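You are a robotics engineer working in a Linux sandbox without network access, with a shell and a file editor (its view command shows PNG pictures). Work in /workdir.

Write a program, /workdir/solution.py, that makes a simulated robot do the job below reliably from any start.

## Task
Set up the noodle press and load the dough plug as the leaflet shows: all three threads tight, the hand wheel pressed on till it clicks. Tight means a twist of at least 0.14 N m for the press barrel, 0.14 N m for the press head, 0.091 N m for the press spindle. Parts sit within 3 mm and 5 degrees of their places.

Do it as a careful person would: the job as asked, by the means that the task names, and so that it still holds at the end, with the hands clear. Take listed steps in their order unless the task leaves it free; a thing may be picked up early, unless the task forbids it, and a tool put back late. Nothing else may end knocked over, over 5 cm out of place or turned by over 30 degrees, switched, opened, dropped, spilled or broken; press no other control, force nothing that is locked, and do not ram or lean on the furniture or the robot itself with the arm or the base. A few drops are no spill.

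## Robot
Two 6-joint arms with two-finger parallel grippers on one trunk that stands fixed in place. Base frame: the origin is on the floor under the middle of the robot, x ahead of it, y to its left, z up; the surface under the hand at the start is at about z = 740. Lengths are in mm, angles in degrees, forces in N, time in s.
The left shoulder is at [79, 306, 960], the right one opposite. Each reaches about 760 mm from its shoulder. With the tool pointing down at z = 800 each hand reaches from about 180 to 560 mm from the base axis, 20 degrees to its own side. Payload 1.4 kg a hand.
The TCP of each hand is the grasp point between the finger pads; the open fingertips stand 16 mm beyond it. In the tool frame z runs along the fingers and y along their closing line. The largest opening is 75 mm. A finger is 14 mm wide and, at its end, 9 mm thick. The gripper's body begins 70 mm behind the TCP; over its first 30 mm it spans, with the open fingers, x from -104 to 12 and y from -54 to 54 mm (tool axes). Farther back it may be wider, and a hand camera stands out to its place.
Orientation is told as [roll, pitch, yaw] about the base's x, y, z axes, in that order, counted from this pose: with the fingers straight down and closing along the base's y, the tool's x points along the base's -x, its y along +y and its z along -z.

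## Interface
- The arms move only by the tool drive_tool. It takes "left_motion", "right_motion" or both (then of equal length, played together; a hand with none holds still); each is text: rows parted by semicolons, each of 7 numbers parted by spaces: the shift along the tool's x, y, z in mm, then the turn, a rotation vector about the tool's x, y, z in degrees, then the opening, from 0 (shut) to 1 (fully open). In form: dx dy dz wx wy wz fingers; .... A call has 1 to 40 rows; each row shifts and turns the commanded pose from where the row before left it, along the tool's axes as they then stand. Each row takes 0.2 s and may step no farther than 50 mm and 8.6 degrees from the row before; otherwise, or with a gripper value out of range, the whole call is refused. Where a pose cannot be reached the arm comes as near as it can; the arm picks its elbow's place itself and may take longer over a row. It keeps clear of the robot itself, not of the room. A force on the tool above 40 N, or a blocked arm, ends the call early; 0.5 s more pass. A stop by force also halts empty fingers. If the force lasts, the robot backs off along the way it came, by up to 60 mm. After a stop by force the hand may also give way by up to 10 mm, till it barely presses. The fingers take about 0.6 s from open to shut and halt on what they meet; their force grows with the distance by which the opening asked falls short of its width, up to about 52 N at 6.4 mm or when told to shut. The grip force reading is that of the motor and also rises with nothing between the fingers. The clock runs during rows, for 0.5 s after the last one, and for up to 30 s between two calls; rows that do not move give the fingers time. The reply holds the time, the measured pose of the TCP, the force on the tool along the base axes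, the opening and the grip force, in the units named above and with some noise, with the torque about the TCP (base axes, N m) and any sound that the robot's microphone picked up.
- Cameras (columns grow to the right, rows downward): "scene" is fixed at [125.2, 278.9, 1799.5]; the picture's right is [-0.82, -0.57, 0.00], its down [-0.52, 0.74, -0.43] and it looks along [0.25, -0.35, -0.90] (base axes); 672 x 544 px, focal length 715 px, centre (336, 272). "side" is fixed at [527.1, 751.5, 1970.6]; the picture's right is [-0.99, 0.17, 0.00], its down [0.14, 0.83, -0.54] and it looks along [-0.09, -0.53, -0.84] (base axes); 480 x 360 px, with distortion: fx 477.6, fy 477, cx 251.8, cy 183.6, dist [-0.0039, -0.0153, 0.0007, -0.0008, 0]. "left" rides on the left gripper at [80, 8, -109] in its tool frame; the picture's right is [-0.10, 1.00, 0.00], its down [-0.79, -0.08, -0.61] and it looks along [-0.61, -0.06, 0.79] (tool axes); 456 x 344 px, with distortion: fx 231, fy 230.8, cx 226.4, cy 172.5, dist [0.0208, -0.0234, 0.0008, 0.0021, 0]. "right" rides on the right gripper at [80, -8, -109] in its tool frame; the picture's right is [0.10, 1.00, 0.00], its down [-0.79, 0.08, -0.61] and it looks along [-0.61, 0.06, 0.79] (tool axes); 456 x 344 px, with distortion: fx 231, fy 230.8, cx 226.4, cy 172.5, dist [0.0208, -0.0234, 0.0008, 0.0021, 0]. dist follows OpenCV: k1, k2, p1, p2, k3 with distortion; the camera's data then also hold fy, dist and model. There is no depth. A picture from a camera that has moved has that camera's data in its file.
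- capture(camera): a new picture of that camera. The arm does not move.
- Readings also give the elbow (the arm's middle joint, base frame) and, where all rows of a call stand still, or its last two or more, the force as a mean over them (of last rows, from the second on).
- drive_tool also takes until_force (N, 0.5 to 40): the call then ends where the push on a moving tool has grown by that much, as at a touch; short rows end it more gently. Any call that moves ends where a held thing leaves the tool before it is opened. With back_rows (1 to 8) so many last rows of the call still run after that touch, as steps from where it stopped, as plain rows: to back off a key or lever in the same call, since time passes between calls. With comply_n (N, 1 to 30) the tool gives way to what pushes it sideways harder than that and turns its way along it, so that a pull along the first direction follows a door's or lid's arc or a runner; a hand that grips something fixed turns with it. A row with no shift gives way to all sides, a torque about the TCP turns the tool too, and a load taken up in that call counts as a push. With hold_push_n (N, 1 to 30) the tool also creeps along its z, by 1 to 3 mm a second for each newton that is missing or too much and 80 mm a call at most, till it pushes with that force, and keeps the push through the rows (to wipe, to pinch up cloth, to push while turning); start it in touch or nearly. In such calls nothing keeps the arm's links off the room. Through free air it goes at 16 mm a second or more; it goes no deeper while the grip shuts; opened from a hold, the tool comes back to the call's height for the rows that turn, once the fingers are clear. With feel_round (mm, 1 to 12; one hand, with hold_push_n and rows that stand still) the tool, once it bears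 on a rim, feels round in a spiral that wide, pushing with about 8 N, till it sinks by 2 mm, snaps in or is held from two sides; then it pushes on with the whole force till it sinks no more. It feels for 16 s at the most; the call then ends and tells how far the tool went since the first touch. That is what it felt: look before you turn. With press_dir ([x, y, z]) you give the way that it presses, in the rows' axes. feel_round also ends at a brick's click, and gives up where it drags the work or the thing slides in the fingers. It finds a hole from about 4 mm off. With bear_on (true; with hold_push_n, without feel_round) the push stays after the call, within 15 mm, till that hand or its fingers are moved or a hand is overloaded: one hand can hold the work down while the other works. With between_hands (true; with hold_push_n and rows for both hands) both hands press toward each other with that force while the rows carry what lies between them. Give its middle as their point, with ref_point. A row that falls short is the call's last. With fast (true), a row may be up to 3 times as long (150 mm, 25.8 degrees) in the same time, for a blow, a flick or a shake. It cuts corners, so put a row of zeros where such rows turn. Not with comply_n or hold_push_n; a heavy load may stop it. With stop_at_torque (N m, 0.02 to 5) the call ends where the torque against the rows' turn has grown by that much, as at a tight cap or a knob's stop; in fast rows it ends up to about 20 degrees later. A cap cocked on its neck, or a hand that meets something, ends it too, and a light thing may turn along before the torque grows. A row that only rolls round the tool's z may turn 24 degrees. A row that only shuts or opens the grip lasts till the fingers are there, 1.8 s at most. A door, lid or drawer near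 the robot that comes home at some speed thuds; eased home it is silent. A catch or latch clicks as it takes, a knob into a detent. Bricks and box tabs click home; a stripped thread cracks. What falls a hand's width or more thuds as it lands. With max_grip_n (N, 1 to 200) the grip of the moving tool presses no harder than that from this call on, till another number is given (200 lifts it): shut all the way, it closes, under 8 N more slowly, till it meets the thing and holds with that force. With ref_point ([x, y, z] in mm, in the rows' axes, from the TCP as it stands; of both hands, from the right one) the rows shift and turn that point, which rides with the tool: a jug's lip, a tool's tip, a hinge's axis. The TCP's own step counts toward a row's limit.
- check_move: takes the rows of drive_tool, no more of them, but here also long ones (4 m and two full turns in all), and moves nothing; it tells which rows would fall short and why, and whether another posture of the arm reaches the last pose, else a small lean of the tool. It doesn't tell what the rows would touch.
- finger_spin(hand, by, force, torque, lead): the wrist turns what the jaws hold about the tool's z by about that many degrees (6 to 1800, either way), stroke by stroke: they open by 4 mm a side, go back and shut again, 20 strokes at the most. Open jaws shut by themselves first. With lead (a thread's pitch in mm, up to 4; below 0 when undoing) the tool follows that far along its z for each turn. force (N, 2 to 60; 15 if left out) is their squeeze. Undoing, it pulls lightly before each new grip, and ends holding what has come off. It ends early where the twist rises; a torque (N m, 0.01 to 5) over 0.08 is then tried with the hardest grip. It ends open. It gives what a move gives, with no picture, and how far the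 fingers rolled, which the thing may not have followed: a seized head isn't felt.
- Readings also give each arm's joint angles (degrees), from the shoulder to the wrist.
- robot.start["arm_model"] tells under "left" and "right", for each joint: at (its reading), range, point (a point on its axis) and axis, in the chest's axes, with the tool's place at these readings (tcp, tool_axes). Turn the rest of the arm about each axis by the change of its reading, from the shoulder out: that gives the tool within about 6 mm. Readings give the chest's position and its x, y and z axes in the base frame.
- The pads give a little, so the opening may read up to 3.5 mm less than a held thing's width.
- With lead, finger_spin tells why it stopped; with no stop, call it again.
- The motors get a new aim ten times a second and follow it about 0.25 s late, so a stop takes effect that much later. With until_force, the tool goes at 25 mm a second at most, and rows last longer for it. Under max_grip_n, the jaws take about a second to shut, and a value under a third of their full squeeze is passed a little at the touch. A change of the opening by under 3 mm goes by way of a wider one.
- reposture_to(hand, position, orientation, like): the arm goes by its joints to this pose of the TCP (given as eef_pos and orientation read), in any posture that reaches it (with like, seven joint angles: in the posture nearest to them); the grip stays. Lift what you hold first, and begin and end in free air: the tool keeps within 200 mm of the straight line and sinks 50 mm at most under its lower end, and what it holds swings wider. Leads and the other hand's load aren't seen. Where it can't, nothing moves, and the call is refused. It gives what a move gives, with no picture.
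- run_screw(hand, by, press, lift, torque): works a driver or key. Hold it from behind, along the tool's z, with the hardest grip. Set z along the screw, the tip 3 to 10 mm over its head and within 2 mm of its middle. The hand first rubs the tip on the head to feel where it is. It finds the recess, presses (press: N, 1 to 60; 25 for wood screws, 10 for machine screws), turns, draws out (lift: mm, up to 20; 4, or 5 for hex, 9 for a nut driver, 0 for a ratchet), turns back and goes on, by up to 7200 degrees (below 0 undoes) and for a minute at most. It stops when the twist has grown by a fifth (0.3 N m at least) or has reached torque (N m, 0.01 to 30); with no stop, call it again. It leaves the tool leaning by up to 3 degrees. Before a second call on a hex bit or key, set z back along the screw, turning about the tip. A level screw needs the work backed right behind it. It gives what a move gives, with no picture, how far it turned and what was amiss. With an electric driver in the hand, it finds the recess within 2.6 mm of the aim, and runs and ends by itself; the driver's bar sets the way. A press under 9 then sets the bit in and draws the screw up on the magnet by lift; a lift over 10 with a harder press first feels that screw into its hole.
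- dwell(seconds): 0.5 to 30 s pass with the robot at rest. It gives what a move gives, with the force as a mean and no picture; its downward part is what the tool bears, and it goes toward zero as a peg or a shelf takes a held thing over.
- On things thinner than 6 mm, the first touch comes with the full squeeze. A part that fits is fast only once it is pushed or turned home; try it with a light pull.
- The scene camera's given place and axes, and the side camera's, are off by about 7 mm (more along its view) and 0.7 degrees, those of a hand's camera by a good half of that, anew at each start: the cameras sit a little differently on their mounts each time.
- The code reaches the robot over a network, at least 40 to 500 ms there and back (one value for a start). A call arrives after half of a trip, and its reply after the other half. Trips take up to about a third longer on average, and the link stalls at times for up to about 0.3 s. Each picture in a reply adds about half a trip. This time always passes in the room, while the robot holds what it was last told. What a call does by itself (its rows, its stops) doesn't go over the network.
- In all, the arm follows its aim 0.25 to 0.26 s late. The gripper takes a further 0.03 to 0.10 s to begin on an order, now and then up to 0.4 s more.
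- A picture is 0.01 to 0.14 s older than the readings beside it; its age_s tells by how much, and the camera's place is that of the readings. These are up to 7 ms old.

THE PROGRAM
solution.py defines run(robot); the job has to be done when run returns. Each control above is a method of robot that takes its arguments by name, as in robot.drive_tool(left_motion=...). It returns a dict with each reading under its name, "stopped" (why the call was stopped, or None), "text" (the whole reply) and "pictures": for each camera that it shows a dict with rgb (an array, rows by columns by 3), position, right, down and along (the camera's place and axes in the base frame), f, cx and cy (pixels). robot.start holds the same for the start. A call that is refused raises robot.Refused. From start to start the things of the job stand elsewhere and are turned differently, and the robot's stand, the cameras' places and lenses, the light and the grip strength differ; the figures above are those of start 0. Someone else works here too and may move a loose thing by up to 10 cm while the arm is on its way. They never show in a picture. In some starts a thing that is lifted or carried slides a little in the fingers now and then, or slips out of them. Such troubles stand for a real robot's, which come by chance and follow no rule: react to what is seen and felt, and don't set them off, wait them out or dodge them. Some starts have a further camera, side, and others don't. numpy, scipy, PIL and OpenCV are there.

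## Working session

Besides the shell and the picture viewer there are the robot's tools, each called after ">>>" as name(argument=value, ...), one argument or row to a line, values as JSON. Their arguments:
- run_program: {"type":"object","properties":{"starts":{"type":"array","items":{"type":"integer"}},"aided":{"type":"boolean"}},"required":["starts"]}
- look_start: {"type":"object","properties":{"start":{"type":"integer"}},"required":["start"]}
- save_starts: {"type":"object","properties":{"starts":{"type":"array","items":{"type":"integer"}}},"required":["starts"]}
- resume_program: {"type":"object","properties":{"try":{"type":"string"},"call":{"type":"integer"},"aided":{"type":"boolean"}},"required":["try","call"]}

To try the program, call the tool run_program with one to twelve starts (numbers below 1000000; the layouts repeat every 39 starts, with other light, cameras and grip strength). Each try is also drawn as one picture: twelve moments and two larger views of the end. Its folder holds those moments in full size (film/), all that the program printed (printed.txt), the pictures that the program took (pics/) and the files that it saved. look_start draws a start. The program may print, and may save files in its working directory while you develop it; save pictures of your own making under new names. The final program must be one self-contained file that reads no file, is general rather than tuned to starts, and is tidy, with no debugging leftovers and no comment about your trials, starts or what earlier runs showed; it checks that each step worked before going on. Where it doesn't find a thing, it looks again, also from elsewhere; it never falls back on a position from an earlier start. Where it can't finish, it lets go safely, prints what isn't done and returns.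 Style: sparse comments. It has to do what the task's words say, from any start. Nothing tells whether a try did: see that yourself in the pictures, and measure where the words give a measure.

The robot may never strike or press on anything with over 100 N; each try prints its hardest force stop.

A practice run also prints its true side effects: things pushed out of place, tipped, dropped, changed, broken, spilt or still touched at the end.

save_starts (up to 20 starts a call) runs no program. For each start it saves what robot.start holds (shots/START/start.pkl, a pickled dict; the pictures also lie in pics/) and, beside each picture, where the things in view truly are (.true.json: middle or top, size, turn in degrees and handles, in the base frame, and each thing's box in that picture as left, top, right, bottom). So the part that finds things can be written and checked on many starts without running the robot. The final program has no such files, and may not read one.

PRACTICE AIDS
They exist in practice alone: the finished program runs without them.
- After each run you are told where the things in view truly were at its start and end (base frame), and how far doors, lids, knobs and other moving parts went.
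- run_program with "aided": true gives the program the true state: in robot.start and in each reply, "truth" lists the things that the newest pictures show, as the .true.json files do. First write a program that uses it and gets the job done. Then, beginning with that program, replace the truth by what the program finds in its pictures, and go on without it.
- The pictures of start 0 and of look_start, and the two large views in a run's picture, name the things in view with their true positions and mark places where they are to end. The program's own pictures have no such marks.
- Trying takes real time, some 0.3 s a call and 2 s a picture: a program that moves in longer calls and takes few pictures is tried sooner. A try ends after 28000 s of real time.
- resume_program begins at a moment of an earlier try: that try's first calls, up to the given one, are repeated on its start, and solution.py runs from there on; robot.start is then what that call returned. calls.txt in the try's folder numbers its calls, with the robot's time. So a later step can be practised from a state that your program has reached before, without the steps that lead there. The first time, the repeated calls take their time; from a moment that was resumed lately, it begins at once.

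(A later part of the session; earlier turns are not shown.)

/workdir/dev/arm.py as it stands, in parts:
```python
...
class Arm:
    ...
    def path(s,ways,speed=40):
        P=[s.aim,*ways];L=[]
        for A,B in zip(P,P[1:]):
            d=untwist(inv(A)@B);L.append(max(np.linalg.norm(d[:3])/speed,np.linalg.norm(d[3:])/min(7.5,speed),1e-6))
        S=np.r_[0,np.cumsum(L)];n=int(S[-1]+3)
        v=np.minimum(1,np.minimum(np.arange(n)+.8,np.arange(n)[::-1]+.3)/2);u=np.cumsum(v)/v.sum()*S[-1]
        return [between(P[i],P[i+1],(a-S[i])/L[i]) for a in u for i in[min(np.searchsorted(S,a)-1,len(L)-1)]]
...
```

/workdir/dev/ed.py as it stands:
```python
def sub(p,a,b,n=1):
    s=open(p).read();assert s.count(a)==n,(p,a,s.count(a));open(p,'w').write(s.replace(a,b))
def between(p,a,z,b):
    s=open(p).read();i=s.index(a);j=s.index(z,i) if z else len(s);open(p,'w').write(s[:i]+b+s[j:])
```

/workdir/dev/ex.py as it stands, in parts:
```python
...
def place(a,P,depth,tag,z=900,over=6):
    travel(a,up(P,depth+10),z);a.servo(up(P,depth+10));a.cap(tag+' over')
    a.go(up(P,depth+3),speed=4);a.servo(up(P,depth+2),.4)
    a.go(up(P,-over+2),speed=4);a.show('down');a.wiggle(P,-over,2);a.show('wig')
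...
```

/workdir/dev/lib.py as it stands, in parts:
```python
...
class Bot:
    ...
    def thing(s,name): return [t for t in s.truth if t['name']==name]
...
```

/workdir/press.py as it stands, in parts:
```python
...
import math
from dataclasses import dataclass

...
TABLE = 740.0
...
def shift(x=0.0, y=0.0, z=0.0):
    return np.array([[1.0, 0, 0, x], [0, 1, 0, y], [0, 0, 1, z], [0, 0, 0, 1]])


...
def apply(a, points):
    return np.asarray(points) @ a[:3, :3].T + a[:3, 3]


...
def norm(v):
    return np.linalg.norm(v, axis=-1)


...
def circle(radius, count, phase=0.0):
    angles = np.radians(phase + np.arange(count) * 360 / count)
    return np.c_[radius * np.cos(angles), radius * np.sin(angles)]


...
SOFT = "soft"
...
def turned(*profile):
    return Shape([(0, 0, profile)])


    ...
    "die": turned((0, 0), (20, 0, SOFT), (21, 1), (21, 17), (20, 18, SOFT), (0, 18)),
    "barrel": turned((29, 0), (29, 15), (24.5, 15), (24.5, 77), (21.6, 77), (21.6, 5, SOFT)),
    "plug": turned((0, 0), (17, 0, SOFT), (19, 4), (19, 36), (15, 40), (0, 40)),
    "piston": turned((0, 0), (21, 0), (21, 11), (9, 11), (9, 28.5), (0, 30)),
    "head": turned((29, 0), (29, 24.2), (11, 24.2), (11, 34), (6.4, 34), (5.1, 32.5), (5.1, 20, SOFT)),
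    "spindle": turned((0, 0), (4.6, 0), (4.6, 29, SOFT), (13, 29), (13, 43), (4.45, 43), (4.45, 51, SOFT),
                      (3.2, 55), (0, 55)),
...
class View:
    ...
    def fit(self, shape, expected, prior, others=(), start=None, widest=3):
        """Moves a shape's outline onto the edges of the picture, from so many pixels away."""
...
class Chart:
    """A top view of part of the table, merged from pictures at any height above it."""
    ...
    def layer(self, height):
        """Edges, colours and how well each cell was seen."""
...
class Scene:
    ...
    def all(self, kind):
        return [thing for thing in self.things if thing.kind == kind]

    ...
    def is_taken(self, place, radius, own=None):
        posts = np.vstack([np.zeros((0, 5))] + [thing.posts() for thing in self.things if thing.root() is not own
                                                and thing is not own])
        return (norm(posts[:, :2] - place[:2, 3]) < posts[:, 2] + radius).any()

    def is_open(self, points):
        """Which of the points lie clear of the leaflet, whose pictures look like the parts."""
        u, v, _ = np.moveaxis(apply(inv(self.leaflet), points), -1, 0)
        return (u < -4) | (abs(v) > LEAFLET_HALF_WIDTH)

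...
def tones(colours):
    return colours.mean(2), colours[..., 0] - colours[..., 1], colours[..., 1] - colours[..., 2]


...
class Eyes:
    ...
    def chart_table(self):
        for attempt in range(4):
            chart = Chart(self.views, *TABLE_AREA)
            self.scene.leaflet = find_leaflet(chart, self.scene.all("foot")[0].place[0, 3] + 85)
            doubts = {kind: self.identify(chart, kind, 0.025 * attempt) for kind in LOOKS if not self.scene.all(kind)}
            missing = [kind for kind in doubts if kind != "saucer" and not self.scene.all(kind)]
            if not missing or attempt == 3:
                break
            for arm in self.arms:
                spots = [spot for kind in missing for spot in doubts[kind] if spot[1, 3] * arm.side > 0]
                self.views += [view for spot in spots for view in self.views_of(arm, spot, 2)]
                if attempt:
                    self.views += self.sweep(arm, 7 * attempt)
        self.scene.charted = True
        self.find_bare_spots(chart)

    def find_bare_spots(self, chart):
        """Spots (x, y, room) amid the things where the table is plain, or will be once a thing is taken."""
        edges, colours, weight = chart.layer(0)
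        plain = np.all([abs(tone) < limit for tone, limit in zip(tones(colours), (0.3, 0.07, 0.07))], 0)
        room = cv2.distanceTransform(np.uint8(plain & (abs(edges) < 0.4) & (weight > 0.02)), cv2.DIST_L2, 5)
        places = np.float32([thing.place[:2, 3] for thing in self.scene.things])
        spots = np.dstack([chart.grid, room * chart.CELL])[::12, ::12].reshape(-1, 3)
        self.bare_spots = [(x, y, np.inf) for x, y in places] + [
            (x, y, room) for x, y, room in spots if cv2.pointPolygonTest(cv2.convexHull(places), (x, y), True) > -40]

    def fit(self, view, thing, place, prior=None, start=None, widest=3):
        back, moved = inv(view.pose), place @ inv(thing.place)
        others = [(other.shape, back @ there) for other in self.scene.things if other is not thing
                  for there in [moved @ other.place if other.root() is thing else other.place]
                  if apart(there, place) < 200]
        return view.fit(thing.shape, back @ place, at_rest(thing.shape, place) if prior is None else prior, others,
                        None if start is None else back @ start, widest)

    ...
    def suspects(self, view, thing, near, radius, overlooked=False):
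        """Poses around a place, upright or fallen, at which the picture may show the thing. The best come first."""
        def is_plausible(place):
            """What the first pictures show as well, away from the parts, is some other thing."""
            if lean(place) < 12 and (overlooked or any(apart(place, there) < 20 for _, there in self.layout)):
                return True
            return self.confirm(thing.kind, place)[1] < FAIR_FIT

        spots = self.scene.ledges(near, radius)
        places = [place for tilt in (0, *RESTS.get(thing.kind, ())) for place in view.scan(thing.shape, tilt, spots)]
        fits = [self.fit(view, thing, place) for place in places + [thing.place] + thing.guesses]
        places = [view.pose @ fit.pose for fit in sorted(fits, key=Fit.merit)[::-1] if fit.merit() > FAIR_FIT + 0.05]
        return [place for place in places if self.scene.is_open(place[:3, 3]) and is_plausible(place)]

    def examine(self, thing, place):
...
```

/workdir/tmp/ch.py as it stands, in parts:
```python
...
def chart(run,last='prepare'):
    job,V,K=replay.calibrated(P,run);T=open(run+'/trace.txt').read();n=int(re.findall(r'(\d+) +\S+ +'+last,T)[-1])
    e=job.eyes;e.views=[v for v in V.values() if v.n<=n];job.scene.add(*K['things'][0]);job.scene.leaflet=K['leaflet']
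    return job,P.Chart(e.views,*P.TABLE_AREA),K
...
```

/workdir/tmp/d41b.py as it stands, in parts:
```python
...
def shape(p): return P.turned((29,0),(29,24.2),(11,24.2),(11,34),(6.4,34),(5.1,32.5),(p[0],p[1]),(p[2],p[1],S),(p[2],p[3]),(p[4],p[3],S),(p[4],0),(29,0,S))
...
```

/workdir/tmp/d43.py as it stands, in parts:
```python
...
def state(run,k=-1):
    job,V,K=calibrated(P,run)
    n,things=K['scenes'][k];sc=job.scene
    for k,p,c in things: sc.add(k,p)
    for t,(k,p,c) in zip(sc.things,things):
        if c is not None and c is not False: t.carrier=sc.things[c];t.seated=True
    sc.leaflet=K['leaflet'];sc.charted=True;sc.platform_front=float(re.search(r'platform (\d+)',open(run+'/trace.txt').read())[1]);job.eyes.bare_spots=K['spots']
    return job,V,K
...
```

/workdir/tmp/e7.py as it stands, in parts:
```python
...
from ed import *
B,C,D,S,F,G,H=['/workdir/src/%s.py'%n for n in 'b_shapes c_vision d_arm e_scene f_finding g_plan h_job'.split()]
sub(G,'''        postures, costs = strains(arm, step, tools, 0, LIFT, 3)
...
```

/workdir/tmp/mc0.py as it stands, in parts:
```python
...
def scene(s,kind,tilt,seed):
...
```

```bash
cd /workdir; cat src/h_job.py
```

```text
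# Handling

GRIPPED = certainty(1.2, 0.4, 1.2, 0.5, 1.5, 0.7)
SLIPPED = certainty(4, 0.5, 5, 0.7, 9, 1)
PINCHED = certainty(4, 1.5, 4, 8, 8, 8)
SEATED = certainty(2.5, 2.5, 2.5, 3, 3, 4)


def grips(arm, step):
    """Whether the fingers are shut on something of the part's width. The pads give a little."""
    return arm.opening == 0 and -min(4.7, 0.8 * step.width) < arm.width() - step.width < 2.5


class Thread:
    """Turns a gripped part in its thread, stroke by stroke."""

    def __init__(self, arm, step, berth, yaw, span):
        self.arm, self.step, self.berth, self.yaw, self.span = arm, step, berth, yaw, span
        self.thing, self.length = arm.load, 360 * (step.depth - step.seat) / step.pitch

    def tool(self, yaw, screwed_in):
        sunk = self.step.pitch * np.clip(screwed_in, 0, self.length) / 360
        return shift(z=-sunk) @ self.berth.place @ rz(yaw) @ inv(self.arm.hold)

    def turn(self, goal, pace, force=0.0, **options):
        """Turns to a yaw. Gives True if the twist ended the turn."""
        arm, push = self.arm, self.arm.push(force)
        stopped = arm.play([arm.reach(self.tool(yaw, self.thing.screwed_in + self.yaw - yaw)) + push
                            for yaw in np.linspace(self.yaw, goal, int(abs(self.yaw - goal) / pace) + 2)[1:]], **options)
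        if stopped:
            middle = (self.yaw + goal) / 2
            goal = middle + heading(inv(self.berth.place @ rz(middle)) @ arm.tool() @ arm.hold)
        self.thing.screwed_in, self.yaw = self.thing.screwed_in + self.yaw - goal, goal
        if stopped and "torque" not in stopped:
            raise Trouble(f"the {arm.name} arm {stopped}")
        return bool(stopped)

    def grip_anew(self, goal):
        arm = self.arm
        arm.open(self.step.width + 10)
        arm.follow(arm.paced([arm.reach(self.tool(yaw, self.thing.screwed_in))
                              for yaw in np.linspace(self.yaw, goal, 25)], 40))
        arm.trim(1.2)
        arm.shut(self.step.force)
        if not grips(arm, self.step):
            raise Trouble(f"the {self.step.kind} was missed while it was turned")
        arm.load, self.yaw = self.thing, goal

    def wring(self, idle):
        """Turns on in small steps. Gives True once the twist has risen enough."""
        for _ in range(8):
            self.turn(self.yaw - 2, 2)
            if self.arm.read("torque")[2] > idle + self.step.torque:
                self.turn(self.yaw + 5, 2)
                return True
            if self.yaw < self.span[1] - 4:
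                break
        return False

    def tighten(self):
        """Gives True if the part got tight at the end of its thread."""
        (first, last), idle = self.span, []
        while self.thing.screwed_in < self.length + 540:
            if not self.turn(last, 7, 2.5 if self.thing.screwed_in < 200 else 0, stop_at_torque=0.2):
                idle.append(self.arm.read("torque")[2])
            elif self.wring(np.median(idle or [0.08])):
                return self.thing.screwed_in > self.length - 150
            if self.yaw < last + 15:
                self.grip_anew(first)
        return False

    def undo(self):
        first, last = self.span
        self.thing.screwed_in = min(self.thing.screwed_in, self.length)
        while self.thing.screwed_in > -90:
            if self.yaw > first - 15:
                self.grip_anew(last)
            self.turn(first, 7)
        self.thing.screwed_in = 0.0


class Job:
    def __init__(self, robot):
        self.link, self.scene = Link(robot), Scene()
        self.arms = [Arm(self.link, "right"), Arm(self.link, "left")]
        self.eyes = Eyes(self.scene, self.arms)
        self.parts = {(step, index): None for step in STEPS for index in range(3 if step.kind == "leg" else 1)}

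    def to_do(self):
        return [task for task, thing in self.parts.items() if not (thing and thing.fitted)]

    def guide(self, step):
        return self.scene.all(step.guide)[0]

    def seat(self, step, socket):
        offset = SOCKETS[socket] if step.kind == "leg" else (0, 0)
        return upright(self.guide(step).place) @ shift(*offset, step.seat - SEATS[step.guide])

    def berth(self, step, socket):
        return Berth(shift(z=step.depth - step.seat) @ self.seat(step, socket), step.entry - step.depth,
                     120 if step.kind == "cradle" else 0, step.pitch > 0)

    def nearest_arm(self, thing):
        return min(self.arms, key=lambda arm: apart(arm.base, thing.place))

    def find(self, arm, thing):
        """Looks for a thing that is not seen where it was."""
        if not self.eyes.look_for(arm, thing) and not self.eyes.search(thing):
            raise Trouble(f"the {thing.kind} was not found")

    def take_hold(self, step, thing, berth):
        """Grips a thing with a grasp that suits the berth. Gives the arm that holds it."""
        for _ in range(6):
            plan = plan_transfer(self.scene, self.arms, step, thing, berth)
            if plan.arm is None:
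                break
            arm = plan.arm
            thing.failed_grasps.append(tool_on(thing, plan.grasp))  # till it has worked
            if not self.close_in(arm, step, thing, plan.grasp):
                continue
            tool = tool_on(thing, plan.grasp)
            arm.glide(tool, 10)
            if norm((arm.tool() - tool)[:3, 3]) < 7:
                arm.trim(1.6)
                arm.shut(step.force)
            if grips(arm, step):
                hold = inv(arm.tool()) @ thing.squared()
                arm.hold = arm.first_hold = shift(y=-apply(hold, step.pinch(inv(hold)))[1]) @ hold
                arm.load, arm.manner = thing, step
                return arm
            arm.open(step.width + FINGER_PLAY)
            arm.back_off(step.clearance)
        if thing.setbacks % 3 == 1:  # something else may have been taken for it
            self.eyes.search(thing, elsewhere=True)
        raise Trouble(f"the {thing.kind} could not be {'gripped' if plan.arm else 'reached'}")

    def close_in(self, arm, step, thing, grasp):
        """Brings the open hand up to a thing. Gives False if the grasp has to be planned anew."""
        opening, away = step.width + FINGER_PLAY, step.clearance * (1.4 if thing.fallen else 1)
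        self.eyes.take(arm)
        for distance, tolerance in ((away + HOVER, 12), (away - 6, 3)):
            before, tool = thing.place, tool_on(thing, grasp) @ shift(z=-distance)
            if distance > away:
                self.scene.travel(arm, arm.reach(tool), opening)
            else:
                arm.glide(tool)
                arm.settle(1.2)
            view = arm.look()
            if not self.eyes.follow(view, thing):
                self.find(arm, thing)
                return False
            if apart(thing.place, before) > tolerance or abs(lean(thing.place) - lean(before)) > 10:
                thing.failed_grasps.pop()
                return False
            if distance > away:
                self.eyes.watch(view, thing.place)
        return self.scene.gauge(arm, opening, thing)(arm.reach(tool_on(thing, grasp))) > 1.5

    def pick(self, step, thing, berth):
        arm = self.take_hold(step, thing, berth)
        thing.guesses, thing.failed_grasps, thing.carrier, thing.seated = [thing.place], [], None, False
        above = arm.solve(shift(z=LIFT) @ arm.tool(arm.aim))
        if thing.is_raised or above is not None and self.scene.gauge(arm, arm.width(), thing)(above) > 2:
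            arm.rise(LIFT, 8)
        else:
            arm.back_off(LIFT)
        self.inspect_load(arm.look(), step)
        return arm

    def inspect_load(self, view, step):
        """Measures how the thing lies in the fingers. Gives False if the picture does not tell."""
        arm, thing = view.arm, view.arm.load
        if not grips(arm, step):
            raise Trouble(f"the {thing.kind} slipped out")

        def worth(option):
            """A shadow's edge can feign a tilt, so a tilt has to beat a good fit clearly."""
            tilt = lean(inv(arm.first_hold) @ arm.mount @ option.pose)
            return option.merit() - np.clip(fit.merit() - 0.62, 0, min((tilt / 40) ** 2, 0.11))

        tool, joint = arm.tool(view.joints), inv(PAD) @ arm.first_hold
        firm, loose = (hinged(PINCHED if thing.kind == "dish" else prior, joint) for prior in (GRIPPED, SLIPPED))
        fit = slid = self.eyes.fit(view, thing, tool @ arm.first_hold, firm, tool @ arm.hold)
        spread, random = np.linalg.inv(loose) + np.diag([0, 0, 0, 0, 0, 8]) ** 2, np.random.default_rng(0)
        for scale, widest in ((1.2, 7), (1, 4), (0.5, 4), (0.25, 3)):
            centre = view.pose @ slid.pose
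            for slide in scale * random.multivariate_normal(np.zeros(6), spread, 20):
                slid = max(slid, self.eyes.fit(view, thing, tool @ arm.hold, np.linalg.inv(spread),
                                               centre @ twist(slide), widest), key=worth)
        if fit.merit() < GOOD_FIT:  # it may have swung round between the pads
            for angle, x, z in itertools.product(range(-84, 85, 12), (-5, 5), (-5, 5)):
                swung = tool @ PAD @ shift(x, 0, z) @ ry(angle) @ joint
                slid = max(slid, self.eyes.fit(view, thing, swung, np.linalg.inv(spread), widest=7), key=worth)
        if worth(slid) > worth(fit) + (0.01 if thing.setbacks else 0.022) and slid.merit() > FAIR_FIT + 0.05:
            fit, arm.first_hold = slid, arm.mount @ slid.pose
        if fit.merit() > FAIR_FIT:
            arm.hold = arm.mount @ fit.pose
            thing.place = view.pose @ fit.pose
        return fit.merit() > FAIR_FIT + 0.04

    def way_in(self, arm, step, berth):
        return approach(arm, self.scene.gauge(arm, step.width + FINGER_PLAY, arm.load), step, berth, arm.hold, 0)

    def line_up(self, arm, step, berth_of, guide):
        """Brings the load to just over its berth. Gives its yaw there and the range for screwing."""
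        looked_around = False
        for _ in range(4):
            berth = berth_of()
            cost, yaw, span = self.way_in(arm, step, berth)
            if np.isinf(cost):
                raise Trouble(f"the {step.kind} cannot be brought to its place")
            tool = shift(z=berth.entry + HOVER) @ berth.place @ rz(yaw) @ inv(arm.hold)
            gap = self.scene.gauge(arm, arm.opening, arm.load)
            higher = [arm.solve(shift(z=up) @ tool, 2) for up in np.linspace(OVERHEAD, 5, 6)]
            self.scene.travel(arm, next((q for q in higher if q is not None and gap(q) > 5), arm.reach(tool)))
            for close in (False, True, True, True):
                if close:
                    arm.settle(1.0)
                view = arm.look()
                if not self.inspect_load(view, step) and close and guide and not arm.load.setbacks:
                    raise Trouble(f"the {step.kind} has shifted in the fingers")
                if guide and not self.eyes.follow(view, guide) and not looked_around:
                    if not self.eyes.look_for(arm, guide):
                        raise Trouble(f"the {guide.kind} is not where it was")
                    looked_around = True
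                    break
                if apart(berth_of().place, berth.place) > 10:
                    break
                over = shift(z=berth.entry + HOVER) @ berth_of().place @ rz(yaw)
                error = norm(untwist(inv(over) @ arm.load.place) * [1, 1, 0.4, 1, 1, 1])
                if close and error < (2.5 if berth.entry else 6):
                    return yaw, span
                if arm.solve(over @ inv(arm.hold)) is None:
                    break
                arm.glide(over @ inv(arm.hold), 8)
        raise Trouble(f"the {step.kind} could not be lined up")

    def sink(self, arm, tool, entry, slack):
        """Lowers the tool to a pose in short steps, and feels round more widely wherever it gets stuck."""
        arm.glide(shift(z=entry + 3) @ tool, 5)
        arm.trim(0.6)
        above, stuck = entry + 3, 0
        while stuck < 6:
            goal = max(above - (2 if stuck else 7), 0)
            arm.feel_round(shift(z=goal) @ tool, 1 + 0.7 * stuck, (1.5 + stuck) * (stuck > 0 or goal == 0))
            before, above = above, arm.tool()[2, 3] - tool[2, 3]
            if above < 1.3 and goal == 0 or above < slack and stuck > 1:
                return True
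            stuck = stuck + 1 if before - above < 2.5 else 0
        return False

    def snap(self, arm, tool, entry):
        """Presses the wheel on till it clicks."""
        self.link.heard = ""
        if not self.sink(arm, shift(z=4) @ tool, entry - 4, 2.5):
            return False
        for force in (6, 10, 14, 18):
            if "snap" not in self.link.heard:
                arm.feel_round(shift(z=max(arm.tool()[2, 3] - tool[2, 3] - 2, 0)) @ tool, 1.0, force)
        return "snap" in self.link.heard

    def screw(self, arm, step, berth, yaw, span):
        """Gives True if the part got tight, else takes it out of the thread again."""
        thread = Thread(arm, step, berth, yaw, span)
        arm.feel_round(thread.tool(yaw, arm.load.screwed_in), 2, 3)
        if thread.tighten():
            return True
        thread.undo()
        return False

    def let_go(self, arm, step, berth, guide):
        arm.load.carrier, arm.load.seated = guide, bool(guide)
        arm.load.place = berth.place @ rz(heading(inv(berth.place) @ arm.tool() @ arm.hold))
        arm.bias = arm.bias / 2
        arm.follow([arm.joints()] * 2)
        arm.open(step.width + FINGER_PLAY)
        arm.back_off(step.clearance)

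    def put(self, arm, step, berth_of, guide=None):
        for _ in range(3):
            yaw, span = self.line_up(arm, step, berth_of, guide)
            berth = berth_of()
            tool = berth.place @ rz(yaw) @ inv(arm.hold)
            if step.kind == "wheel" and guide:
                inside = self.snap(arm, tool, berth.entry)
            else:
                inside = self.sink(arm, tool, berth.entry, step.slack if guide else 5) or not berth.entry
            if inside and (not span or self.screw(arm, step, berth, yaw, span)):
                self.let_go(arm, step, berth, guide)
                return
            arm.load.setbacks += 1
            arm.rise((shift(z=berth.entry + HOVER) @ tool - arm.tool(arm.aim))[2, 3], 5)
        raise Trouble(f"the {step.kind} did not go in")

    def screw_on(self, step, thing, berth):
        """Goes on with a part that was left in its thread."""
        thing.place, thing.carrier = shift(z=-step.pitch * thing.screwed_in / 360) @ berth.place, self.guide(step)
        arm = self.take_hold(step, thing, berth)
        _, yaw, span = self.way_in(arm, step, berth)
        if not span:
            raise Trouble(f"there is no room to turn the {step.kind}")
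        yaw += heading(inv(berth.place @ rz(yaw)) @ arm.tool() @ arm.hold)
        if not self.screw(arm, step, berth, yaw, span):
            arm.rise(LIFT, 5)
            raise Trouble(f"the {step.kind} did not get tight")
        self.let_go(arm, step, berth, self.guide(step))
        return arm

    def relay(self, step, thing, berth):
        """Moves a thing to a handier place on the table, if that is needed. Gives True if it did."""
        cost = plan_transfer(self.scene, self.arms, step, thing, berth).cost
        if cost < (25 if step.kind == "leg" else 0 if thing.fallen and step.pitch else 12):
            return False
        for manner in (step, BY_THE_STUB) if step.kind == "spindle" and np.isinf(cost) else (step,):
            halt = plan_relay(self.scene, self.arms, manner, thing, berth, self.eyes.bare_spots)
            if halt:
                self.put(self.pick(manner, thing, halt), manner, lambda: halt)
                return True
        return False

    def transfer(self, step, thing, socket):
        """Takes a part to its berth, by way of the table if one grasp will not do. Gives the arm that did it."""
        berth = self.berth(step, socket)
        if thing.fitted:
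            return self.nearest_arm(thing)
        if thing.screwed_in > 0:
            return self.screw_on(step, thing, berth)
        for _ in range(3):
            if not self.relay(step, thing, berth) or not thing.fallen:
                break
        arm = self.pick(step, thing, berth)
        self.put(arm, step, lambda: self.berth(step, socket), self.guide(step))
        return arm

    def check(self, arm, step, thing, socket):
        """Looks whether a part sits right, and from elsewhere if that is in doubt."""
        guide, yaw, amiss = self.guide(step), heading(inv(self.seat(step, socket)) @ thing.place), []
        thing.place = self.seat(step, socket) @ rz(yaw)
        for view in itertools.chain([arm.look()], self.eyes.views_of(arm, thing.place, 3)):
            if amiss:
                self.eyes.follow(view, guide)
            thing.place = self.seat(step, socket) @ rz(yaw)
            fit = self.eyes.fit(view, thing, thing.place, SEATED)
            error = inv(thing.place) @ view.pose @ fit.pose
            if (fit.merit() > FAIR_FIT and norm(error[:2, 3]) < 4.5 and abs(error[2, 3]) < 3.5
                    and lean(error) < np.clip(110 / thing.shape.radius, 2, 5)):
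                return
            amiss.append((fit, view.pose @ fit.pose))
        seen = [place for fit, place in amiss if fit.merit() > GOOD_FIT]
        if len(seen) > 1 and not step.is_fastened and step.kind != "plug":
            thing.place, thing.carrier = seen[-1], None
            raise Trouble(f"the {step.kind} does not sit right")
        missing = not seen and any(fit.count > 25 and fit.quality < FAIR_FIT for fit, _ in amiss)
        if missing and self.eyes.search(thing) and not thing.carrier:
            raise Trouble(f"the {step.kind} has come off")

    def set_down(self, arm, step):
        """Puts the load on a free spot of the table, or a leg back into the rack."""
        thing, halts = arm.load, [Berth(place, 0) for place in free_places(self.scene, [arm], arm.load,
                                                                           self.eyes.bare_spots)]
        for rack in self.scene.all("rack") * (step.kind == "leg"):
            holes = [rack.place @ shift(*hole, LEG_FLOOR) for hole in RACK_HOLES]
            halts[:0] = [Berth(hole, rack.shape.height - LEG_FLOOR) for hole in holes
                         if all(leg is thing or apart(leg.place, hole) > 20 for leg in self.scene.all("leg"))]
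        for limit in (10, 30):
            for halt in halts:
                if self.way_in(arm, step, halt)[0] < limit:
                    self.put(arm, step, lambda: halt)
                    thing.carrier = self.scene.all("rack")[0] if halt.entry else None
                    return
        raise Trouble(f"there is no place to put the {step.kind} down")

    def find_dropped(self, arm, step, thing, socket):
        """Looks under the hand first. A part that fell over the press may have landed in it."""
        seat, thing.place = self.seat(step, socket), shift(*(arm.tool() @ arm.hold)[:2, 3], TABLE)
        if apart(thing.place, seat) < 40:
            thing.guesses += [seat, shift(z=step.depth - step.seat) @ seat, shift(z=step.entry - step.seat) @ seat]
        self.link.call("dwell", seconds=2)
        if not self.eyes.search(thing):
            raise Trouble(f"the {step.kind} has fallen and was not found")
        if norm((thing.place - seat)[:3, 3]) < 4 and lean(thing.place) < 5 and not step.is_fastened:
            thing.carrier, thing.seated = self.guide(step), True

    def recover(self, step, thing, socket):
        """Frees the hands after a mishap, and looks for what has fallen and at the press."""
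        for arm in self.arms:
            if arm.load and grips(arm, arm.manner) and thing.screwed_in <= 0:
                arm.rise(12, 5)
                self.set_down(arm, arm.manner)
            elif arm.opening < FULL_OPENING:
                dropped = arm.load and thing.screwed_in <= 0
                arm.open(step.width + FINGER_PLAY)
                if self.scene.gauge(arm, arm.opening, thing if dropped else None)(arm.aim) < 12:
                    arm.back_off(step.clearance)
                if dropped:
                    self.find_dropped(arm, step, thing, socket)
        self.find(self.nearest_arm(self.guide(step)), self.guide(step))

    def fit_part(self, step, thing, socket):
        """Tries till the part sits, or till the part under it turns out to have come off."""
        troubled = False
        while thing.setbacks < 10:
            try:
                if troubled:
                    self.recover(step, thing, socket)
                if self.guide(step).fitted:
                    self.check(self.transfer(step, thing, socket), step, thing, socket)
                return
            except Trouble as trouble:
                print(f"Trying again, as {trouble}.")
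                troubled, thing.setbacks = True, thing.setbacks + 1
        raise Trouble(f"the {step.kind} could not be fitted")

    def loose(self, kind):
        """The next part of a kind."""
        things = [thing for thing in self.scene.all(kind) if thing not in self.parts.values()]
        if not things:
            things = [self.scene.add(kind, self.scene.all("foot")[0].place)]
            if not self.eyes.search(things[0], elsewhere=True):
                raise Trouble(f"the {kind} was not found")
        return min(things, key=lambda thing: thing.place[1, 3])

    def assemble(self):
        self.eyes.prepare()
        foot = self.scene.all("foot")[0].place
        sockets = sorted(range(3), key=lambda i: -apart(foot @ shift(*SOCKETS[i]), self.arms[1].base))
        while self.to_do():
            step, index = self.to_do()[0]
            thing = self.parts[step, index] = self.parts[step, index] or self.loose(step.kind)
            self.fit_part(step, thing, sockets[index])

    def withdraw(self):
        """Lowers whatever is still held till it stands on something, lets go and takes the hands away."""
        for arm in self.arms:
            try:
                if arm.load:
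                    arm.lower(arm.load.place[2, 3] - TABLE + 10)
                    arm.open(arm.width() + FINGER_PLAY)
                    arm.back_off(50)
                self.scene.park(arm)
            except Trouble as trouble:
                print(f"The {arm.name} hand is not parked, as {trouble}.")


def run(robot):
    job = Job(robot)
    try:
        job.assemble()
    except Trouble as trouble:
        print(f"Stopped, as {trouble}. Not fitted: {', '.join(step.kind for step, _ in job.to_do())}.")
    job.withdraw()
```

```bash
cd /workdir; cat build.py; wc -l dev/*.py; cat dev/hook.py dev/trace.py dev/wraps.py dev/ed.py; cat tmp/d43.py tmp/mc0.py tmp/mc1.py
```

```text
import glob,sys
src=''.join(open(f).read() for f in sorted(glob.glob('/workdir/src/*.py')))
open('/workdir/press.py','w').write(src)
open('/workdir/solution.py','w').write(src+''.join(open('/workdir/dev/%s.py'%n).read() for n in sys.argv[1:]))
   96 dev/arm.py
   24 dev/calib.py
   34 dev/data.py
    4 dev/ed.py
   43 dev/ex.py
   25 dev/exp1.py
   30 dev/exp_body.py
   22 dev/fake.py
   31 dev/hand.py
   25 dev/hook.py
   35 dev/kin.py
   54 dev/lib.py
   52 dev/replay.py
   46 dev/shapefit.py
   29 dev/shapes.py
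   50 dev/trace.py
  158 dev/vis.py
   41 dev/wraps.py
  799 total


# ---- development hook (not part of the final program) ----
import pickle, traceback, time
np.set_printoptions(suppress=True, precision=2, linewidth=200)
KEEP = {}
class Logged:
    def __init__(s, robot):
        s.robot, s.start, s.Refused, s.log = robot, robot.start, robot.Refused, []
        s.note('start', {}, robot.start)
    def note(s, name, k, r):
        s.log.append(dict(name=name, k=k, r={**r, 'pictures': {c: {a: b for a, b in p.items() if a != 'rgb' or name == 'start' and c in ('left', 'right')} for c, p in r.get('pictures', {}).items()}}))
    def __getattr__(s, name):
        def f(**k):
            r = getattr(s.robot, name)(**k); s.note(name, k, r); return r
        return f
_run = run
def run(robot):
    L = KEEP['robot'] = Logged(robot); t0 = time.process_time()
    try: _run(L)
    except Exception: print(traceback.format_exc()[-1200:])
    finally:
        pickle.dump(L.log, open('log.pkl', 'wb'))
        pickle.dump({k: v for k, v in KEEP.items() if k not in ('robot', 'job')}, open('keep.pkl', 'wb'))
        print('cpu %.0f calls %d' % (time.process_time() - t0, len(L.log)))

_TF = open('trace.txt', 'w', buffering=1)
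_NAMES = {'foot': 'press foot', 'dish': 'noodle dish', 'leg': 'press leg', 'cradle': 'press cradle', 'die': 'noodle die', 'plug': 'dough plug', 'piston': 'piston', 'barrel': 'press barrel', 'head': 'press head', 'spindle': 'press spindle', 'wheel': 'hand wheel', 'rack': 'pin rack', 'saucer': 'dough saucer'}
def _f(v, n=1): return '[' + ' '.join('%.*f' % (n, x) for x in np.ravel(v)) + ']'
def TR(*a):
    L = KEEP['robot'].log
    t = next(l['r']['t'] for l in reversed(L) if 't' in l['r'])
    print('%4d %6.1f' % (len(L) - 1, t), *a, file=_TF)
def _tru(thing, place=None):
    place = thing.place if place is None else place
    T = KEEP['robot'].log[-1]['r'].get('truth') or []
    T = [t for t in T if t['name'] == _NAMES[thing.kind]]
    if not T: return ''
    t = min(T, key=lambda t: norm(np.array(t['centre'][:2]) - place[:2, 3]))
    W = shift(*t['centre'][:2], t['foot_top_z'][0]) @ rz(t['yaw'])
    if thing.kind == 'cradle': W = W @ shift(0, -16.5)
    return 'true%s t%s err%s' % (_f(W[:3, 3], 0), t['tilt'], _f(place[:3, 3] - W[:3, 3]))
def _pl(p): return '%s y%.0f l%.1f' % (_f(p[:3, 3]), heading(p), lean(p))
def _wrap(cls, name, before=None, after=None):
    old = getattr(cls, name, None)
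    if old is None: return
    def f(*a, **k):
        if before:
            try: TR(name, before(*a, **k))
            except Exception as e: TR(name, 'trace?', repr(e))
        try: r = old(*a, **k)
        except Trouble as e:
            TR(name, 'TROUBLE', e); raise
        if after:
            try: s = after(r, *a, **k)
            except Exception as e: s = 'trace? ' + repr(e)
            if s is not None: TR('  ' + name, s)
        return r
    setattr(cls, name, f)
def _arm(a): return 'F%s Mz%.2f w%.1f z%.1f' % (_f(a.read('contact_force'), 0), a.read('torque')[2], a.read('grip_width'), a.tool()[2, 3])
_fit0 = Eyes.fit
_M = []; _V = []
def _fit(s, view, thing, *a, **k):
    r = _fit0(s, view, thing, *a, **k); _M.append(r)
    KEEP.setdefault('fits', []).append((view.n, thing.kind, inv(view.pose) @ a[0], r.pose, r.quality, r.count, [(o.kind, inv(view.pose) @ o.place) for o in s.scene.things if o is not thing and apart(o.place, a[0]) < 200], a[1] if len(a) > 1 else None))
    return r
_look0 = Arm.look
def _look(a):
    v = _look0(a); v.n = len(KEEP['robot'].log) - 1; _V[:] = [v]; return v
Arm.look = _look
Eyes.fit = _fit
def _ms():
    s = 'q%.2f/%d' % (_M[0].quality, _M[0].count) if _M else ''
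    if len(_M) > 1: s += ' best%.2f of %d' % (max(f.merit() for f in _M), len(_M))
    _M.clear(); return s
def _prep(r, e):
    KEEP['cal'] = {a.name: (a.finger_mount, a.errors, a.frame, a.table_colour) for a in e.arms}
    KEEP['things'] = [(t.kind, t.place) for t in e.scene.things]; KEEP['leaflet'] = e.scene.leaflet; KEEP['spots'] = e.bare_spots
    return 'cpu%.0f leaflet %s platform %.0f\n' % (time.process_time(), _pl(e.scene.leaflet), e.scene.platform_front) + '\n'.join('      %s %s %s' % (t.kind, _pl(t.place), _tru(t)) for t in e.scene.things)
def _snap(j):
    KEEP.setdefault('scenes', []).append((len(KEEP['robot'].log) - 1, [(t.kind, t.place, t.carrier and j.scene.things.index(t.carrier)) for t in j.scene.things]))
_wrap(Eyes, 'prepare', None, _prep)
_wrap(Arm, 'calibrate', None, lambda r, a, S, p: '%s n%d %s %s' % (a.name, len(S), _f(r[1], 0), _f(a.errors)))
_wrap(Eyes, 'track', None, lambda r, e, v, t, *a: '%s %s %s %s %s' % (t.kind, r, _ms(), _pl(t.place), _tru(t)))
_wrap(Eyes, 'search', lambda e, t, **k: '!! %s cpu%.0f' % (t.kind, time.process_time()), lambda r, e, t, **k: '!! %s %s %s cpu%.0f' % (r, _pl(t.place), _tru(t), time.process_time()))
_wrap(Eyes, 'suspects', None, lambda r, e, v, t, *a: '%s %s %s' % (_ms(), [_pl(p) for p in r[:2]], _tru(t)))
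_wrap(Eyes, 'examine', None, lambda r, e, t, p: '%s %s' % (_ms(), None if r is None else _pl(r)))
_wrap(Eyes, 'look_for', lambda e, a, t: '!! ' + t.kind)
_wrap(Job, 'fit_part', lambda j, s, t, *a: (_snap(j), '======== ' + s.kind + ' cpu%.0f' % time.process_time())[1])
_wrap(Job, 'transfer'); _wrap(Job, 'withdraw', lambda j: 'END %d left' % len(j.to_do()))
_wrap(Job, 'recover', lambda j, s, t, k: '!! %s %s' % (t.kind, _tru(t)))
_wrap(Job, 'put', lambda j, a, s, b, g=None: '%s %s' % ('berth' if g else '!! halt', _pl(b().place)))
_wrap(Job, 'take_hold', None, lambda a, j, s, t, b: '%s tilt%.0f q%s left%s' % (a.name, lean(a.tool() @ ry(180)), _f(a.joints(), 0), _f(untwist(inv(a.tool()) @ a.tool(a.aim)))))
_wrap(Job, 'close_in', None, lambda r, *a: None if r else '!! False')
_old_il = Job.inspect_load
def _il(j, v, s):
    _M.clear(); h0 = v.arm.hold; f0 = v.arm.first_hold; k0 = len(KEEP.get('fits', [])); r = _old_il(j, v, s); t = v.arm.load; del KEEP['fits'][k0 + 1:]
    TR('  load', _ms(), '' if r else '!! poor', '' if f0 is v.arm.first_hold else '!! slid', 'd', _f(untwist(inv(h0) @ v.arm.hold)), _pl(t.place), _tru(t)); return r
Job.inspect_load = _il
_wrap(Job, 'line_up', None, lambda r, j, a, *k: '%s tilt%.0f q%s bias%s' % (r, lean(a.tool() @ ry(180)), _f(a.joints(), 0), _f(a.bias)))
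_wrap(Job, 'sink', None, lambda r, j, a, tool, e, *k: '%s off%s %s %s' % (r or '!! False', _f((a.tool() - tool)[:3, 3]), _arm(a), _tru(a.load, a.tool() @ a.hold)))
_wrap(Job, 'snap', None, lambda r, j, a, *k: '%s %s' % (r or '!! False', _tru(a.load)))
_wrap(Arm, 'feel_round', None, lambda r, a, tool, rad, f: None if rad == 1 and f < 5 else 'r%.1f f%.1f %s %s %s' % (rad, f, _arm(a), _tru(a.load, a.tool() @ a.hold), a.link.heard))
_wrap(Thread, 'tighten', None, lambda r, t: '%s %.0f %s' % (r or '!! False', t.thing.screwed_in, _tru(t.thing)))
def _chk(r, j, a, s, t, k):
    v = _V[-1]; f = _M[-1]; n = len(_M); _M.clear()
    return '%s q%.2f/%d %s %s' % ('!! %d fits' % n if n > 1 else '', f.quality, f.count, _f(untwist(inv(t.place) @ v.pose @ f.pose)), _tru(t))
_wrap(Job, 'check', lambda *a: _M.clear() or '', _chk)
_wrap(Arm, 'shut', None, lambda r, a, f: _arm(a))
_old_play = Arm.play
def _play(a, rows, opening=None, **k):
    r = _old_play(a, rows, opening, **k)
    if r or 'stop_at_torque' in k or len(rows) <= 3 and a.load and a.load.kind in ('barrel', 'head', 'spindle') and abs(a.read('torque')[2]) > .12:
        TR('    play', len(rows), ('!! ' if r and 'torque' not in r else '') + (r or '').split(';')[0][-50:], _arm(a), 'q5 %.0f' % a.joints()[5], 'lag%s' % _f(a.aim - a.joints()), _tru(a.load, a.tool() @ a.hold) if a.load else '')
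    return r
Arm.play = _play
def sub(p,a,b,n=1):
    s=open(p).read();assert s.count(a)==n,(p,a,s.count(a));open(p,'w').write(s.replace(a,b))
def between(p,a,z,b):
    s=open(p).read();i=s.index(a);j=s.index(z,i) if z else len(s);open(p,'w').write(s[:i]+b+s[j:])
import sys,time;sys.path[:0]=['/workdir','/workdir/dev','/workdir/tmp']
import press as P,numpy as np,re
from replay import *
np.set_printoptions(suppress=True,precision=1,linewidth=200)
def state(run,k=-1):
    job,V,K=calibrated(P,run)
    n,things=K['scenes'][k];sc=job.scene
    for k,p,c in things: sc.add(k,p)
    for t,(k,p,c) in zip(sc.things,things):
        if c is not None and c is not False: t.carrier=sc.things[c];t.seated=True
    sc.leaflet=K['leaflet'];sc.charted=True;sc.platform_front=float(re.search(r'platform (\d+)',open(run+'/trace.txt').read())[1]);job.eyes.bare_spots=K['spots']
    return job,V,K
if __name__=='__main__':
  job,V,K=state('runs/038_start43');sc=job.scene
  step=P.STEPS[4];thing=sc.all('barrel')[0];print(thing.place[:3,3],sc.platform_front)
  arm=job.arms[0]
  G=P.grasps(step,P.TILTS);options=P.turns(15)[:,None]@G
  tools=P.tool_on(thing,options)
  q=arm.solve_all(np.stack([tools,P.shift(z=38)@tools,tools@P.shift(z=-step.clearance-10)],-3))
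  gap=sc.gauge(arm,step.width+15,thing);R=[]
  for i in range(24):
    for j in range(options.shape[1]):
        if P.is_within_limits(q[i,j,0],-3): R.append(([round(gap(x),1) for x in q[i,j]],i*15,round(P.angle_of(-G[j][2,2],G[j][0,2])),q[i,j,0],q[i,j,2]))
  for r in sorted(R,key=lambda r:-min(r[0][0],r[0][2]))[:10]: print(*r)
import sys,time,collections,pickle;sys.path[:0]=['/workdir','/workdir/dev','/workdir/tmp']
import press as P,numpy as np,cv2
from plan import setup,one
from multiprocessing import Pool
cv2.setNumThreads(1)
def scene(s,kind,tilt,seed):
    rng=np.random.default_rng([s,seed,tilt,len(kind)])
    job,_=setup(s);sc=job.scene
    if any(not sc.all(st.kind) for st in P.STEPS): return None
    for step in P.STEPS:
        if step.kind==kind: break
        for i,t in enumerate(sc.all(step.kind)[:3]): t.place=job.seat(step,i);t.carrier=one(job,step.guide);t.seated=True
    thing=sc.all(kind)[0];thing.carrier=None;home=thing.place
    for _ in range(200):
        xy=home[:2,3]+rng.normal(0,45,2)
        thing.place=P.shift(*xy,740)@P.rz(rng.uniform(0,360))@thing.shape.resting(tilt)@P.rz(rng.uniform(0,360)*bool(thing.shape.period))
        A,B=thing.posts(),sc.posts(thing);B=B[B[:,3]<790]
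        if (P.norm(A[:,None,:2]-B[:,:2])>A[:,2:3]*.8+B[:,2]).all() and sc.is_open(np.r_[xy+[25,0],740]) and xy[1]<sc.high_walls[1]-25: break
    else: return None
    sc.make_room(thing.place);return job,step,thing
def pickable(job,step,thing,G,maxroll):
    options=P.turns(60 if thing.kind=='wheel' else 15)[:,None]@G;tools=P.tool_on(thing,options)
    raised=(tools-thing.squared()@options)[...,2,3];res='reach'
    for arm in job.arms:
        gap=job.scene.gauge(arm,step.width+15,thing);q,c=P.strains(arm,step,tools,0,38,3)
        if thing.fallen: c[abs(tools[...,2,1])>maxroll]=np.inf
        for i in zip(*np.unravel_index(c.argsort(None),c.shape)):
            if np.isinf(c[i]): break
            res='crowd'
            if P.crowding(gap,q[i][::2],3)<99: return 'ok'
    return res
def case(a):
    r=scene(*a)
    if not r: return None
    job,step,thing=r;G=P.grasps(step,P.FALLEN_TILTS if thing.fallen else P.TILTS)
    r=pickable(job,step,thing,G,.35 if thing.shape.period else .1)
    if r!='ok' and thing.fallen: r+='>'+pickable(job,step,thing,G,.55)
    return a,r,thing.place
if __name__=='__main__':
    jobs=[(s,k,t,0) for s in range(39) for k in P.RESTS for t in (0,*P.RESTS[k]) if not(k=='leg' and t!=90)]
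    R=[r for r in Pool(2).map(case,jobs,4) if r];D=collections.defaultdict(collections.Counter)
    for a,r,p in R: D[a[1:3]][r]+=1
    for k,v in D.items(): print(k,dict(v))
from mc0 import *
import dataclasses
def dense(shape): return np.array([[x+u,y+v,z] for x,y,r,lo,hi in shape.posts for u,v in P.circle(r,16) for z in np.linspace(lo,hi,int((hi-lo)/4)+2)])
def rough(job,step,thing,psis,offs=(0,),play=14):
    sh=thing.shape;D=P.apply(thing.place,dense(sh));az=P.angle_of(*thing.place[:2,2])
    for off in offs:
      mid=P.apply(thing.place,[0,0,sh.height/2+off])
      for psi in psis:
        F=P.shift(*mid[:2],740)@P.rz(az+psi);p=P.apply(P.inv(F),D);y=p[abs(p[:,0])<12,1];w=y.max()-y.min()
        if w+10>75: continue
        F=F@P.shift(0,(y.max()+y.min())/2)
        tools=np.array([F@P.shift(z=np.clip(mid[2]-740,7*np.abs(P.cos_sin(t)).sum(),18))@P.hand(0,t)@P.inv(P.PAD) for t in P.TILTS])
        for arm in job.arms:
            gap=job.scene.gauge(arm,min(w+play,75),thing);q,c=P.strains(arm,step,tools,0,38,3)
            if any(np.isfinite(c[i]) and P.crowding(gap,q[i][::2],3)<99 for i in range(len(c))): return True
    return False
def case(a):
    r=scene(*a)
    if not r: return None
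    job,step,thing=r;G=P.grasps(step,P.FALLEN_TILTS)
    f0=pickable(job,step,thing,G,.35 if thing.shape.period else .1)=='ok'
    f1=f0 or pickable(job,step,thing,G,.55)=='ok'
    f2=f0 or rough(job,step,thing,(90,270,0,180))
    f3=f0 or rough(job,step,thing,range(0,360,15))
    f4=f3 or step.kind=='leg' and rough(job,step,thing,range(0,360,15),(-25,25))
    return a,np.array([1,f0,f1,f2,f3,f4],int),thing.place
if __name__=='__main__':
    jobs=[(s,k,t,i) for s in range(39) for i in (0,1) for k in P.RESTS for t in P.RESTS[k] if not(k=='leg' and t!=90)]
    R=[r for r in Pool(2).map(case,jobs,4) if r];D=collections.defaultdict(int)
    for a,r,p in R: D[a[1:3]]+=r
    for k,v in D.items(): print(k,v)
```

```bash
cd /workdir; cp -r src tmp/src_038; cat > tmp/e1.py <<'EOF'
import sys;sys.path.insert(0,'/workdir/dev')
from ed import *
A,B,E,F,G,H=['/workdir/src/%s.py'%n for n in 'a_geometry b_shapes e_scene f_finding g_plan h_job'.split()]
sub(A,'from dataclasses import dataclass','from dataclasses import astuple, dataclass')
sub(B,'''    "barrel": turned((29, 0), (29, 15), (24.5, 15), (24.5, 77), (21.6, 77), (21.6, 5, SOFT)),
''','''    "barrel": turned((29, 0), (29, 15), (24.5, 15), (24.5, 77), (21.6, 77), (21.6, 10), (24.8, 10, SOFT), (24.8, 0),
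                     (29, 0, SOFT)),
''')
sub(B,'''(5.1, 32.5), (5.1, 20, SOFT)),
''','''(5.1, 32.5), (5.6, 21), (19.5, 21, SOFT),
                   (19.5, 7), (24.8, 7, SOFT), (24.8, 0), (29, 0, SOFT)),
''')
sub(E,'''    def is_open(self, points):''','''    def is_borne(self, thing, place):
        """Whether there is anything for a thing at this place to rest on."""
        posts, hull = self.posts(thing), apply(place, thing.shape.hull)
        under = (norm(hull[:, None, :2] - posts[:, :2]) < posts[:, 2]).any(0)
        return hull[:, 2].min() < posts[under, 4].max(initial=TABLE) + 5

    def is_open(self, points):''')
sub(F,'''        return [place for place in places if self.scene.is_open(place[:3, 3]) and is_plausible(place)]''',
'''        return [place for place in places
                if self.scene.is_open(place[:3, 3]) and self.scene.is_borne(thing, place) and is_plausible(place)]''')
sub(F,'self.find_bare_spots(chart)','self.find_bare_spots()')
between(F,'    def find_bare_spots','    def fit(self, view','''    def find_bare_spots(self):
        """Spots (x, y, room) amid the things where a picture shows plain table, or where a known thing stands."""
        places, room = np.float32([thing.place[:2, 3] for thing in self.scene.things]), 0
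        charts = [Chart([view], places.min(0) - 110, places.max(0) + 110) for view in self.views]
        grid = charts[0].grid
        known = np.any([norm(grid - [x, y]) < r + 8 for x, y, r, *_ in self.scene.posts()], 0)
        for edges, colours, weight in (chart.layer(0) for chart in charts):
            plain = np.all([abs(tone) < limit for tone, limit in zip(tones(colours), (0.3, 0.08, 0.08))], 0)
            bare = known | plain & (abs(edges) < 0.45) & (weight > 0.02)
            room = np.maximum(room, cv2.distanceTransform(np.uint8(bare), cv2.DIST_L2, 5) * Chart.CELL)
        spots = np.dstack([grid, room])[::5, ::5].reshape(-1, 3)
        self.bare_spots = [(x, y, np.inf) for x, y in places] + [
            (x, y, room) for x, y, room in spots if cv2.pointPolygonTest(cv2.convexHull(places), (x, y), True) > -40]

''')
EOF
python tmp/e1.py; python build.py hook trace wraps; cat dev/replay.py; cat > tmp/bs.py <<'EOF'
from d43 import *
import cv2
out=[]
for run in sys.argv[1:]:
    job,V,K=state('runs/038_start'+run,0);e=job.eyes
    n=K['scenes'][0][0];e.views=[v for k,v in V.items() if k<=n] if isinstance(V,dict) else [v for v in V if v.n<=n]
    t=time.time();e.find_bare_spots();print(len(e.views),time.time()-t,len(e.bare_spots))
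    ch=P.Chart(e.views,*P.TABLE_AREA);im=np.uint8(np.clip(np.exp(ch.layer(0)[1]/2)*140,0,255))[...,::-1]
    im=cv2.resize(im,None,fx=2,fy=2)
    for x,y,r in e.bare_spots:
        if r>35:
            tk=job.scene.is_taken(P.shift(x,y),29+14)
            cv2.circle(im,(int((x-130)/1.25),int((y+760)/1.25)),2,(0,0,255) if tk else (0,200,0),-1)
    out.append(cv2.rotate(im,cv2.ROTATE_90_COUNTERCLOCKWISE)[100:,::1])
cv2.imwrite('tmp/m.png',np.vstack(out))
EOF
python tmp/bs.py 41 43 45
```

```text
import pickle,glob,os,cv2,numpy as np
def load(run):
    L=pickle.load(open(f'{run}/log.pkl','rb'))
    F=sorted([f for f in glob.glob(f'{run}/pics/*.png') if not os.path.basename(f).startswith('000')],key=lambda f:int(os.path.basename(f).split('_')[0]))
    C=[l for l in L if l['name']=='capture'];F=F[len(F)-len(C):]
    for l,f in zip(C,F): l['file']=f
    return L
def reply(l):
    r=dict(l['r'])
    if 'file' in l:
        c=l['k']['camera'];r['pictures']={c:{**r['pictures'][c],'rgb':cv2.imread(l['file'])[:,:,::-1].copy()}}
    return r
class End(Exception): pass
class Replay:
    class Refused(Exception): pass
    def __init__(s,run): s.L=load(run);s.start=s.L[0]['r'];s.i=0
    def __getattr__(s,name):
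        def f(**k):
            s.i+=1
            if s.i>=len(s.L) or s.L[s.i]['name']!=name: raise End(s.i)
            return reply(s.L[s.i])
        return f
def views(P,run):
    """Job and all views of a logged run, without running the program."""
    R=Replay(run);job=P.Job(R);V=[]
    for i,l in enumerate(R.L):
        if 'left_eef_pos' in l['r']: job.link.latest=l['r']
        if 'file' in l:
            c=l['k']['camera'];a=[a for a in job.arms if a.name==c][0];v=P.View(a,reply(l)['pictures'][c]);v.truth=l['r'].get('truth');v.n=i;V.append(v)
    return job,V
def calibrated(P,run):
    """Job and views (by call number) with the calibration that the run found."""
    job,V=views(P,run);K=pickle.load(open(run+'/keep.pkl','rb'))
    for a in job.arms:
        a.finger_mount,e,a.frame,a.table_colour=K['cal'][a.name];a.set_errors(e)
        if int(os.path.basename(run)[:3])<37: m=P.shift(350,50*a.side,800);a.stand=a.frame@m@P.twist(e[9:15])@P.inv(m)
    for v in V: v.mask_fingers()
    return job,{v.n:v for v in V},K
def drawn(v,items,zoom=4,size=440,box=None):
    im=cv2.resize((255*(v.rgb[:,:,::-1]/255)**.7).astype(np.uint8),None,fx=zoom,fy=zoom,interpolation=cv2.INTER_CUBIC);pts=[]
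    for (shape,at),col in zip(items,[(0,0,255),(0,255,0),(255,0,0),(255,0,255),(0,255,255)]*9):
        px=v.outline(shape,at)[1];pts+=list(px)
        for u,w in px: cv2.circle(im,(int((u+.5)*zoom),int((w+.5)*zoom)),2,col,-1)
    if pts:
        c=(np.min(pts,0)+np.max(pts,0))/2;r=box or max(45,(np.max(pts,0)-np.min(pts,0)).max()/2+10);c=np.clip(c,r,None)
        im=im[int((c[1]-r)*zoom):int((c[1]+r)*zoom),int((c[0]-r)*zoom):int((c[0]+r)*zoom)]
    im=cv2.resize(im,None,fx=size/max(im.shape),fy=size/max(im.shape),interpolation=cv2.INTER_AREA)
    out=np.zeros((size,size,3),np.uint8);out[:im.shape[0],:im.shape[1]]=im[:size,:size];cv2.putText(out,str(v.n),(5,18),0,.6,(0,255,255),2);return out
def sheet(ims,cols=3):
    ims=list(ims)
    while len(ims)%cols and len(ims)>cols: ims.append(0*ims[0])
    cv2.imwrite('/workdir/tmp/m.png',np.vstack([np.hstack(ims[i:i+cols]) for i in range(0,len(ims),cols)]))
78 1.5934345722198486 1429
34 0.7589106559753418 1416
34 0.8375110626220703 1384
```

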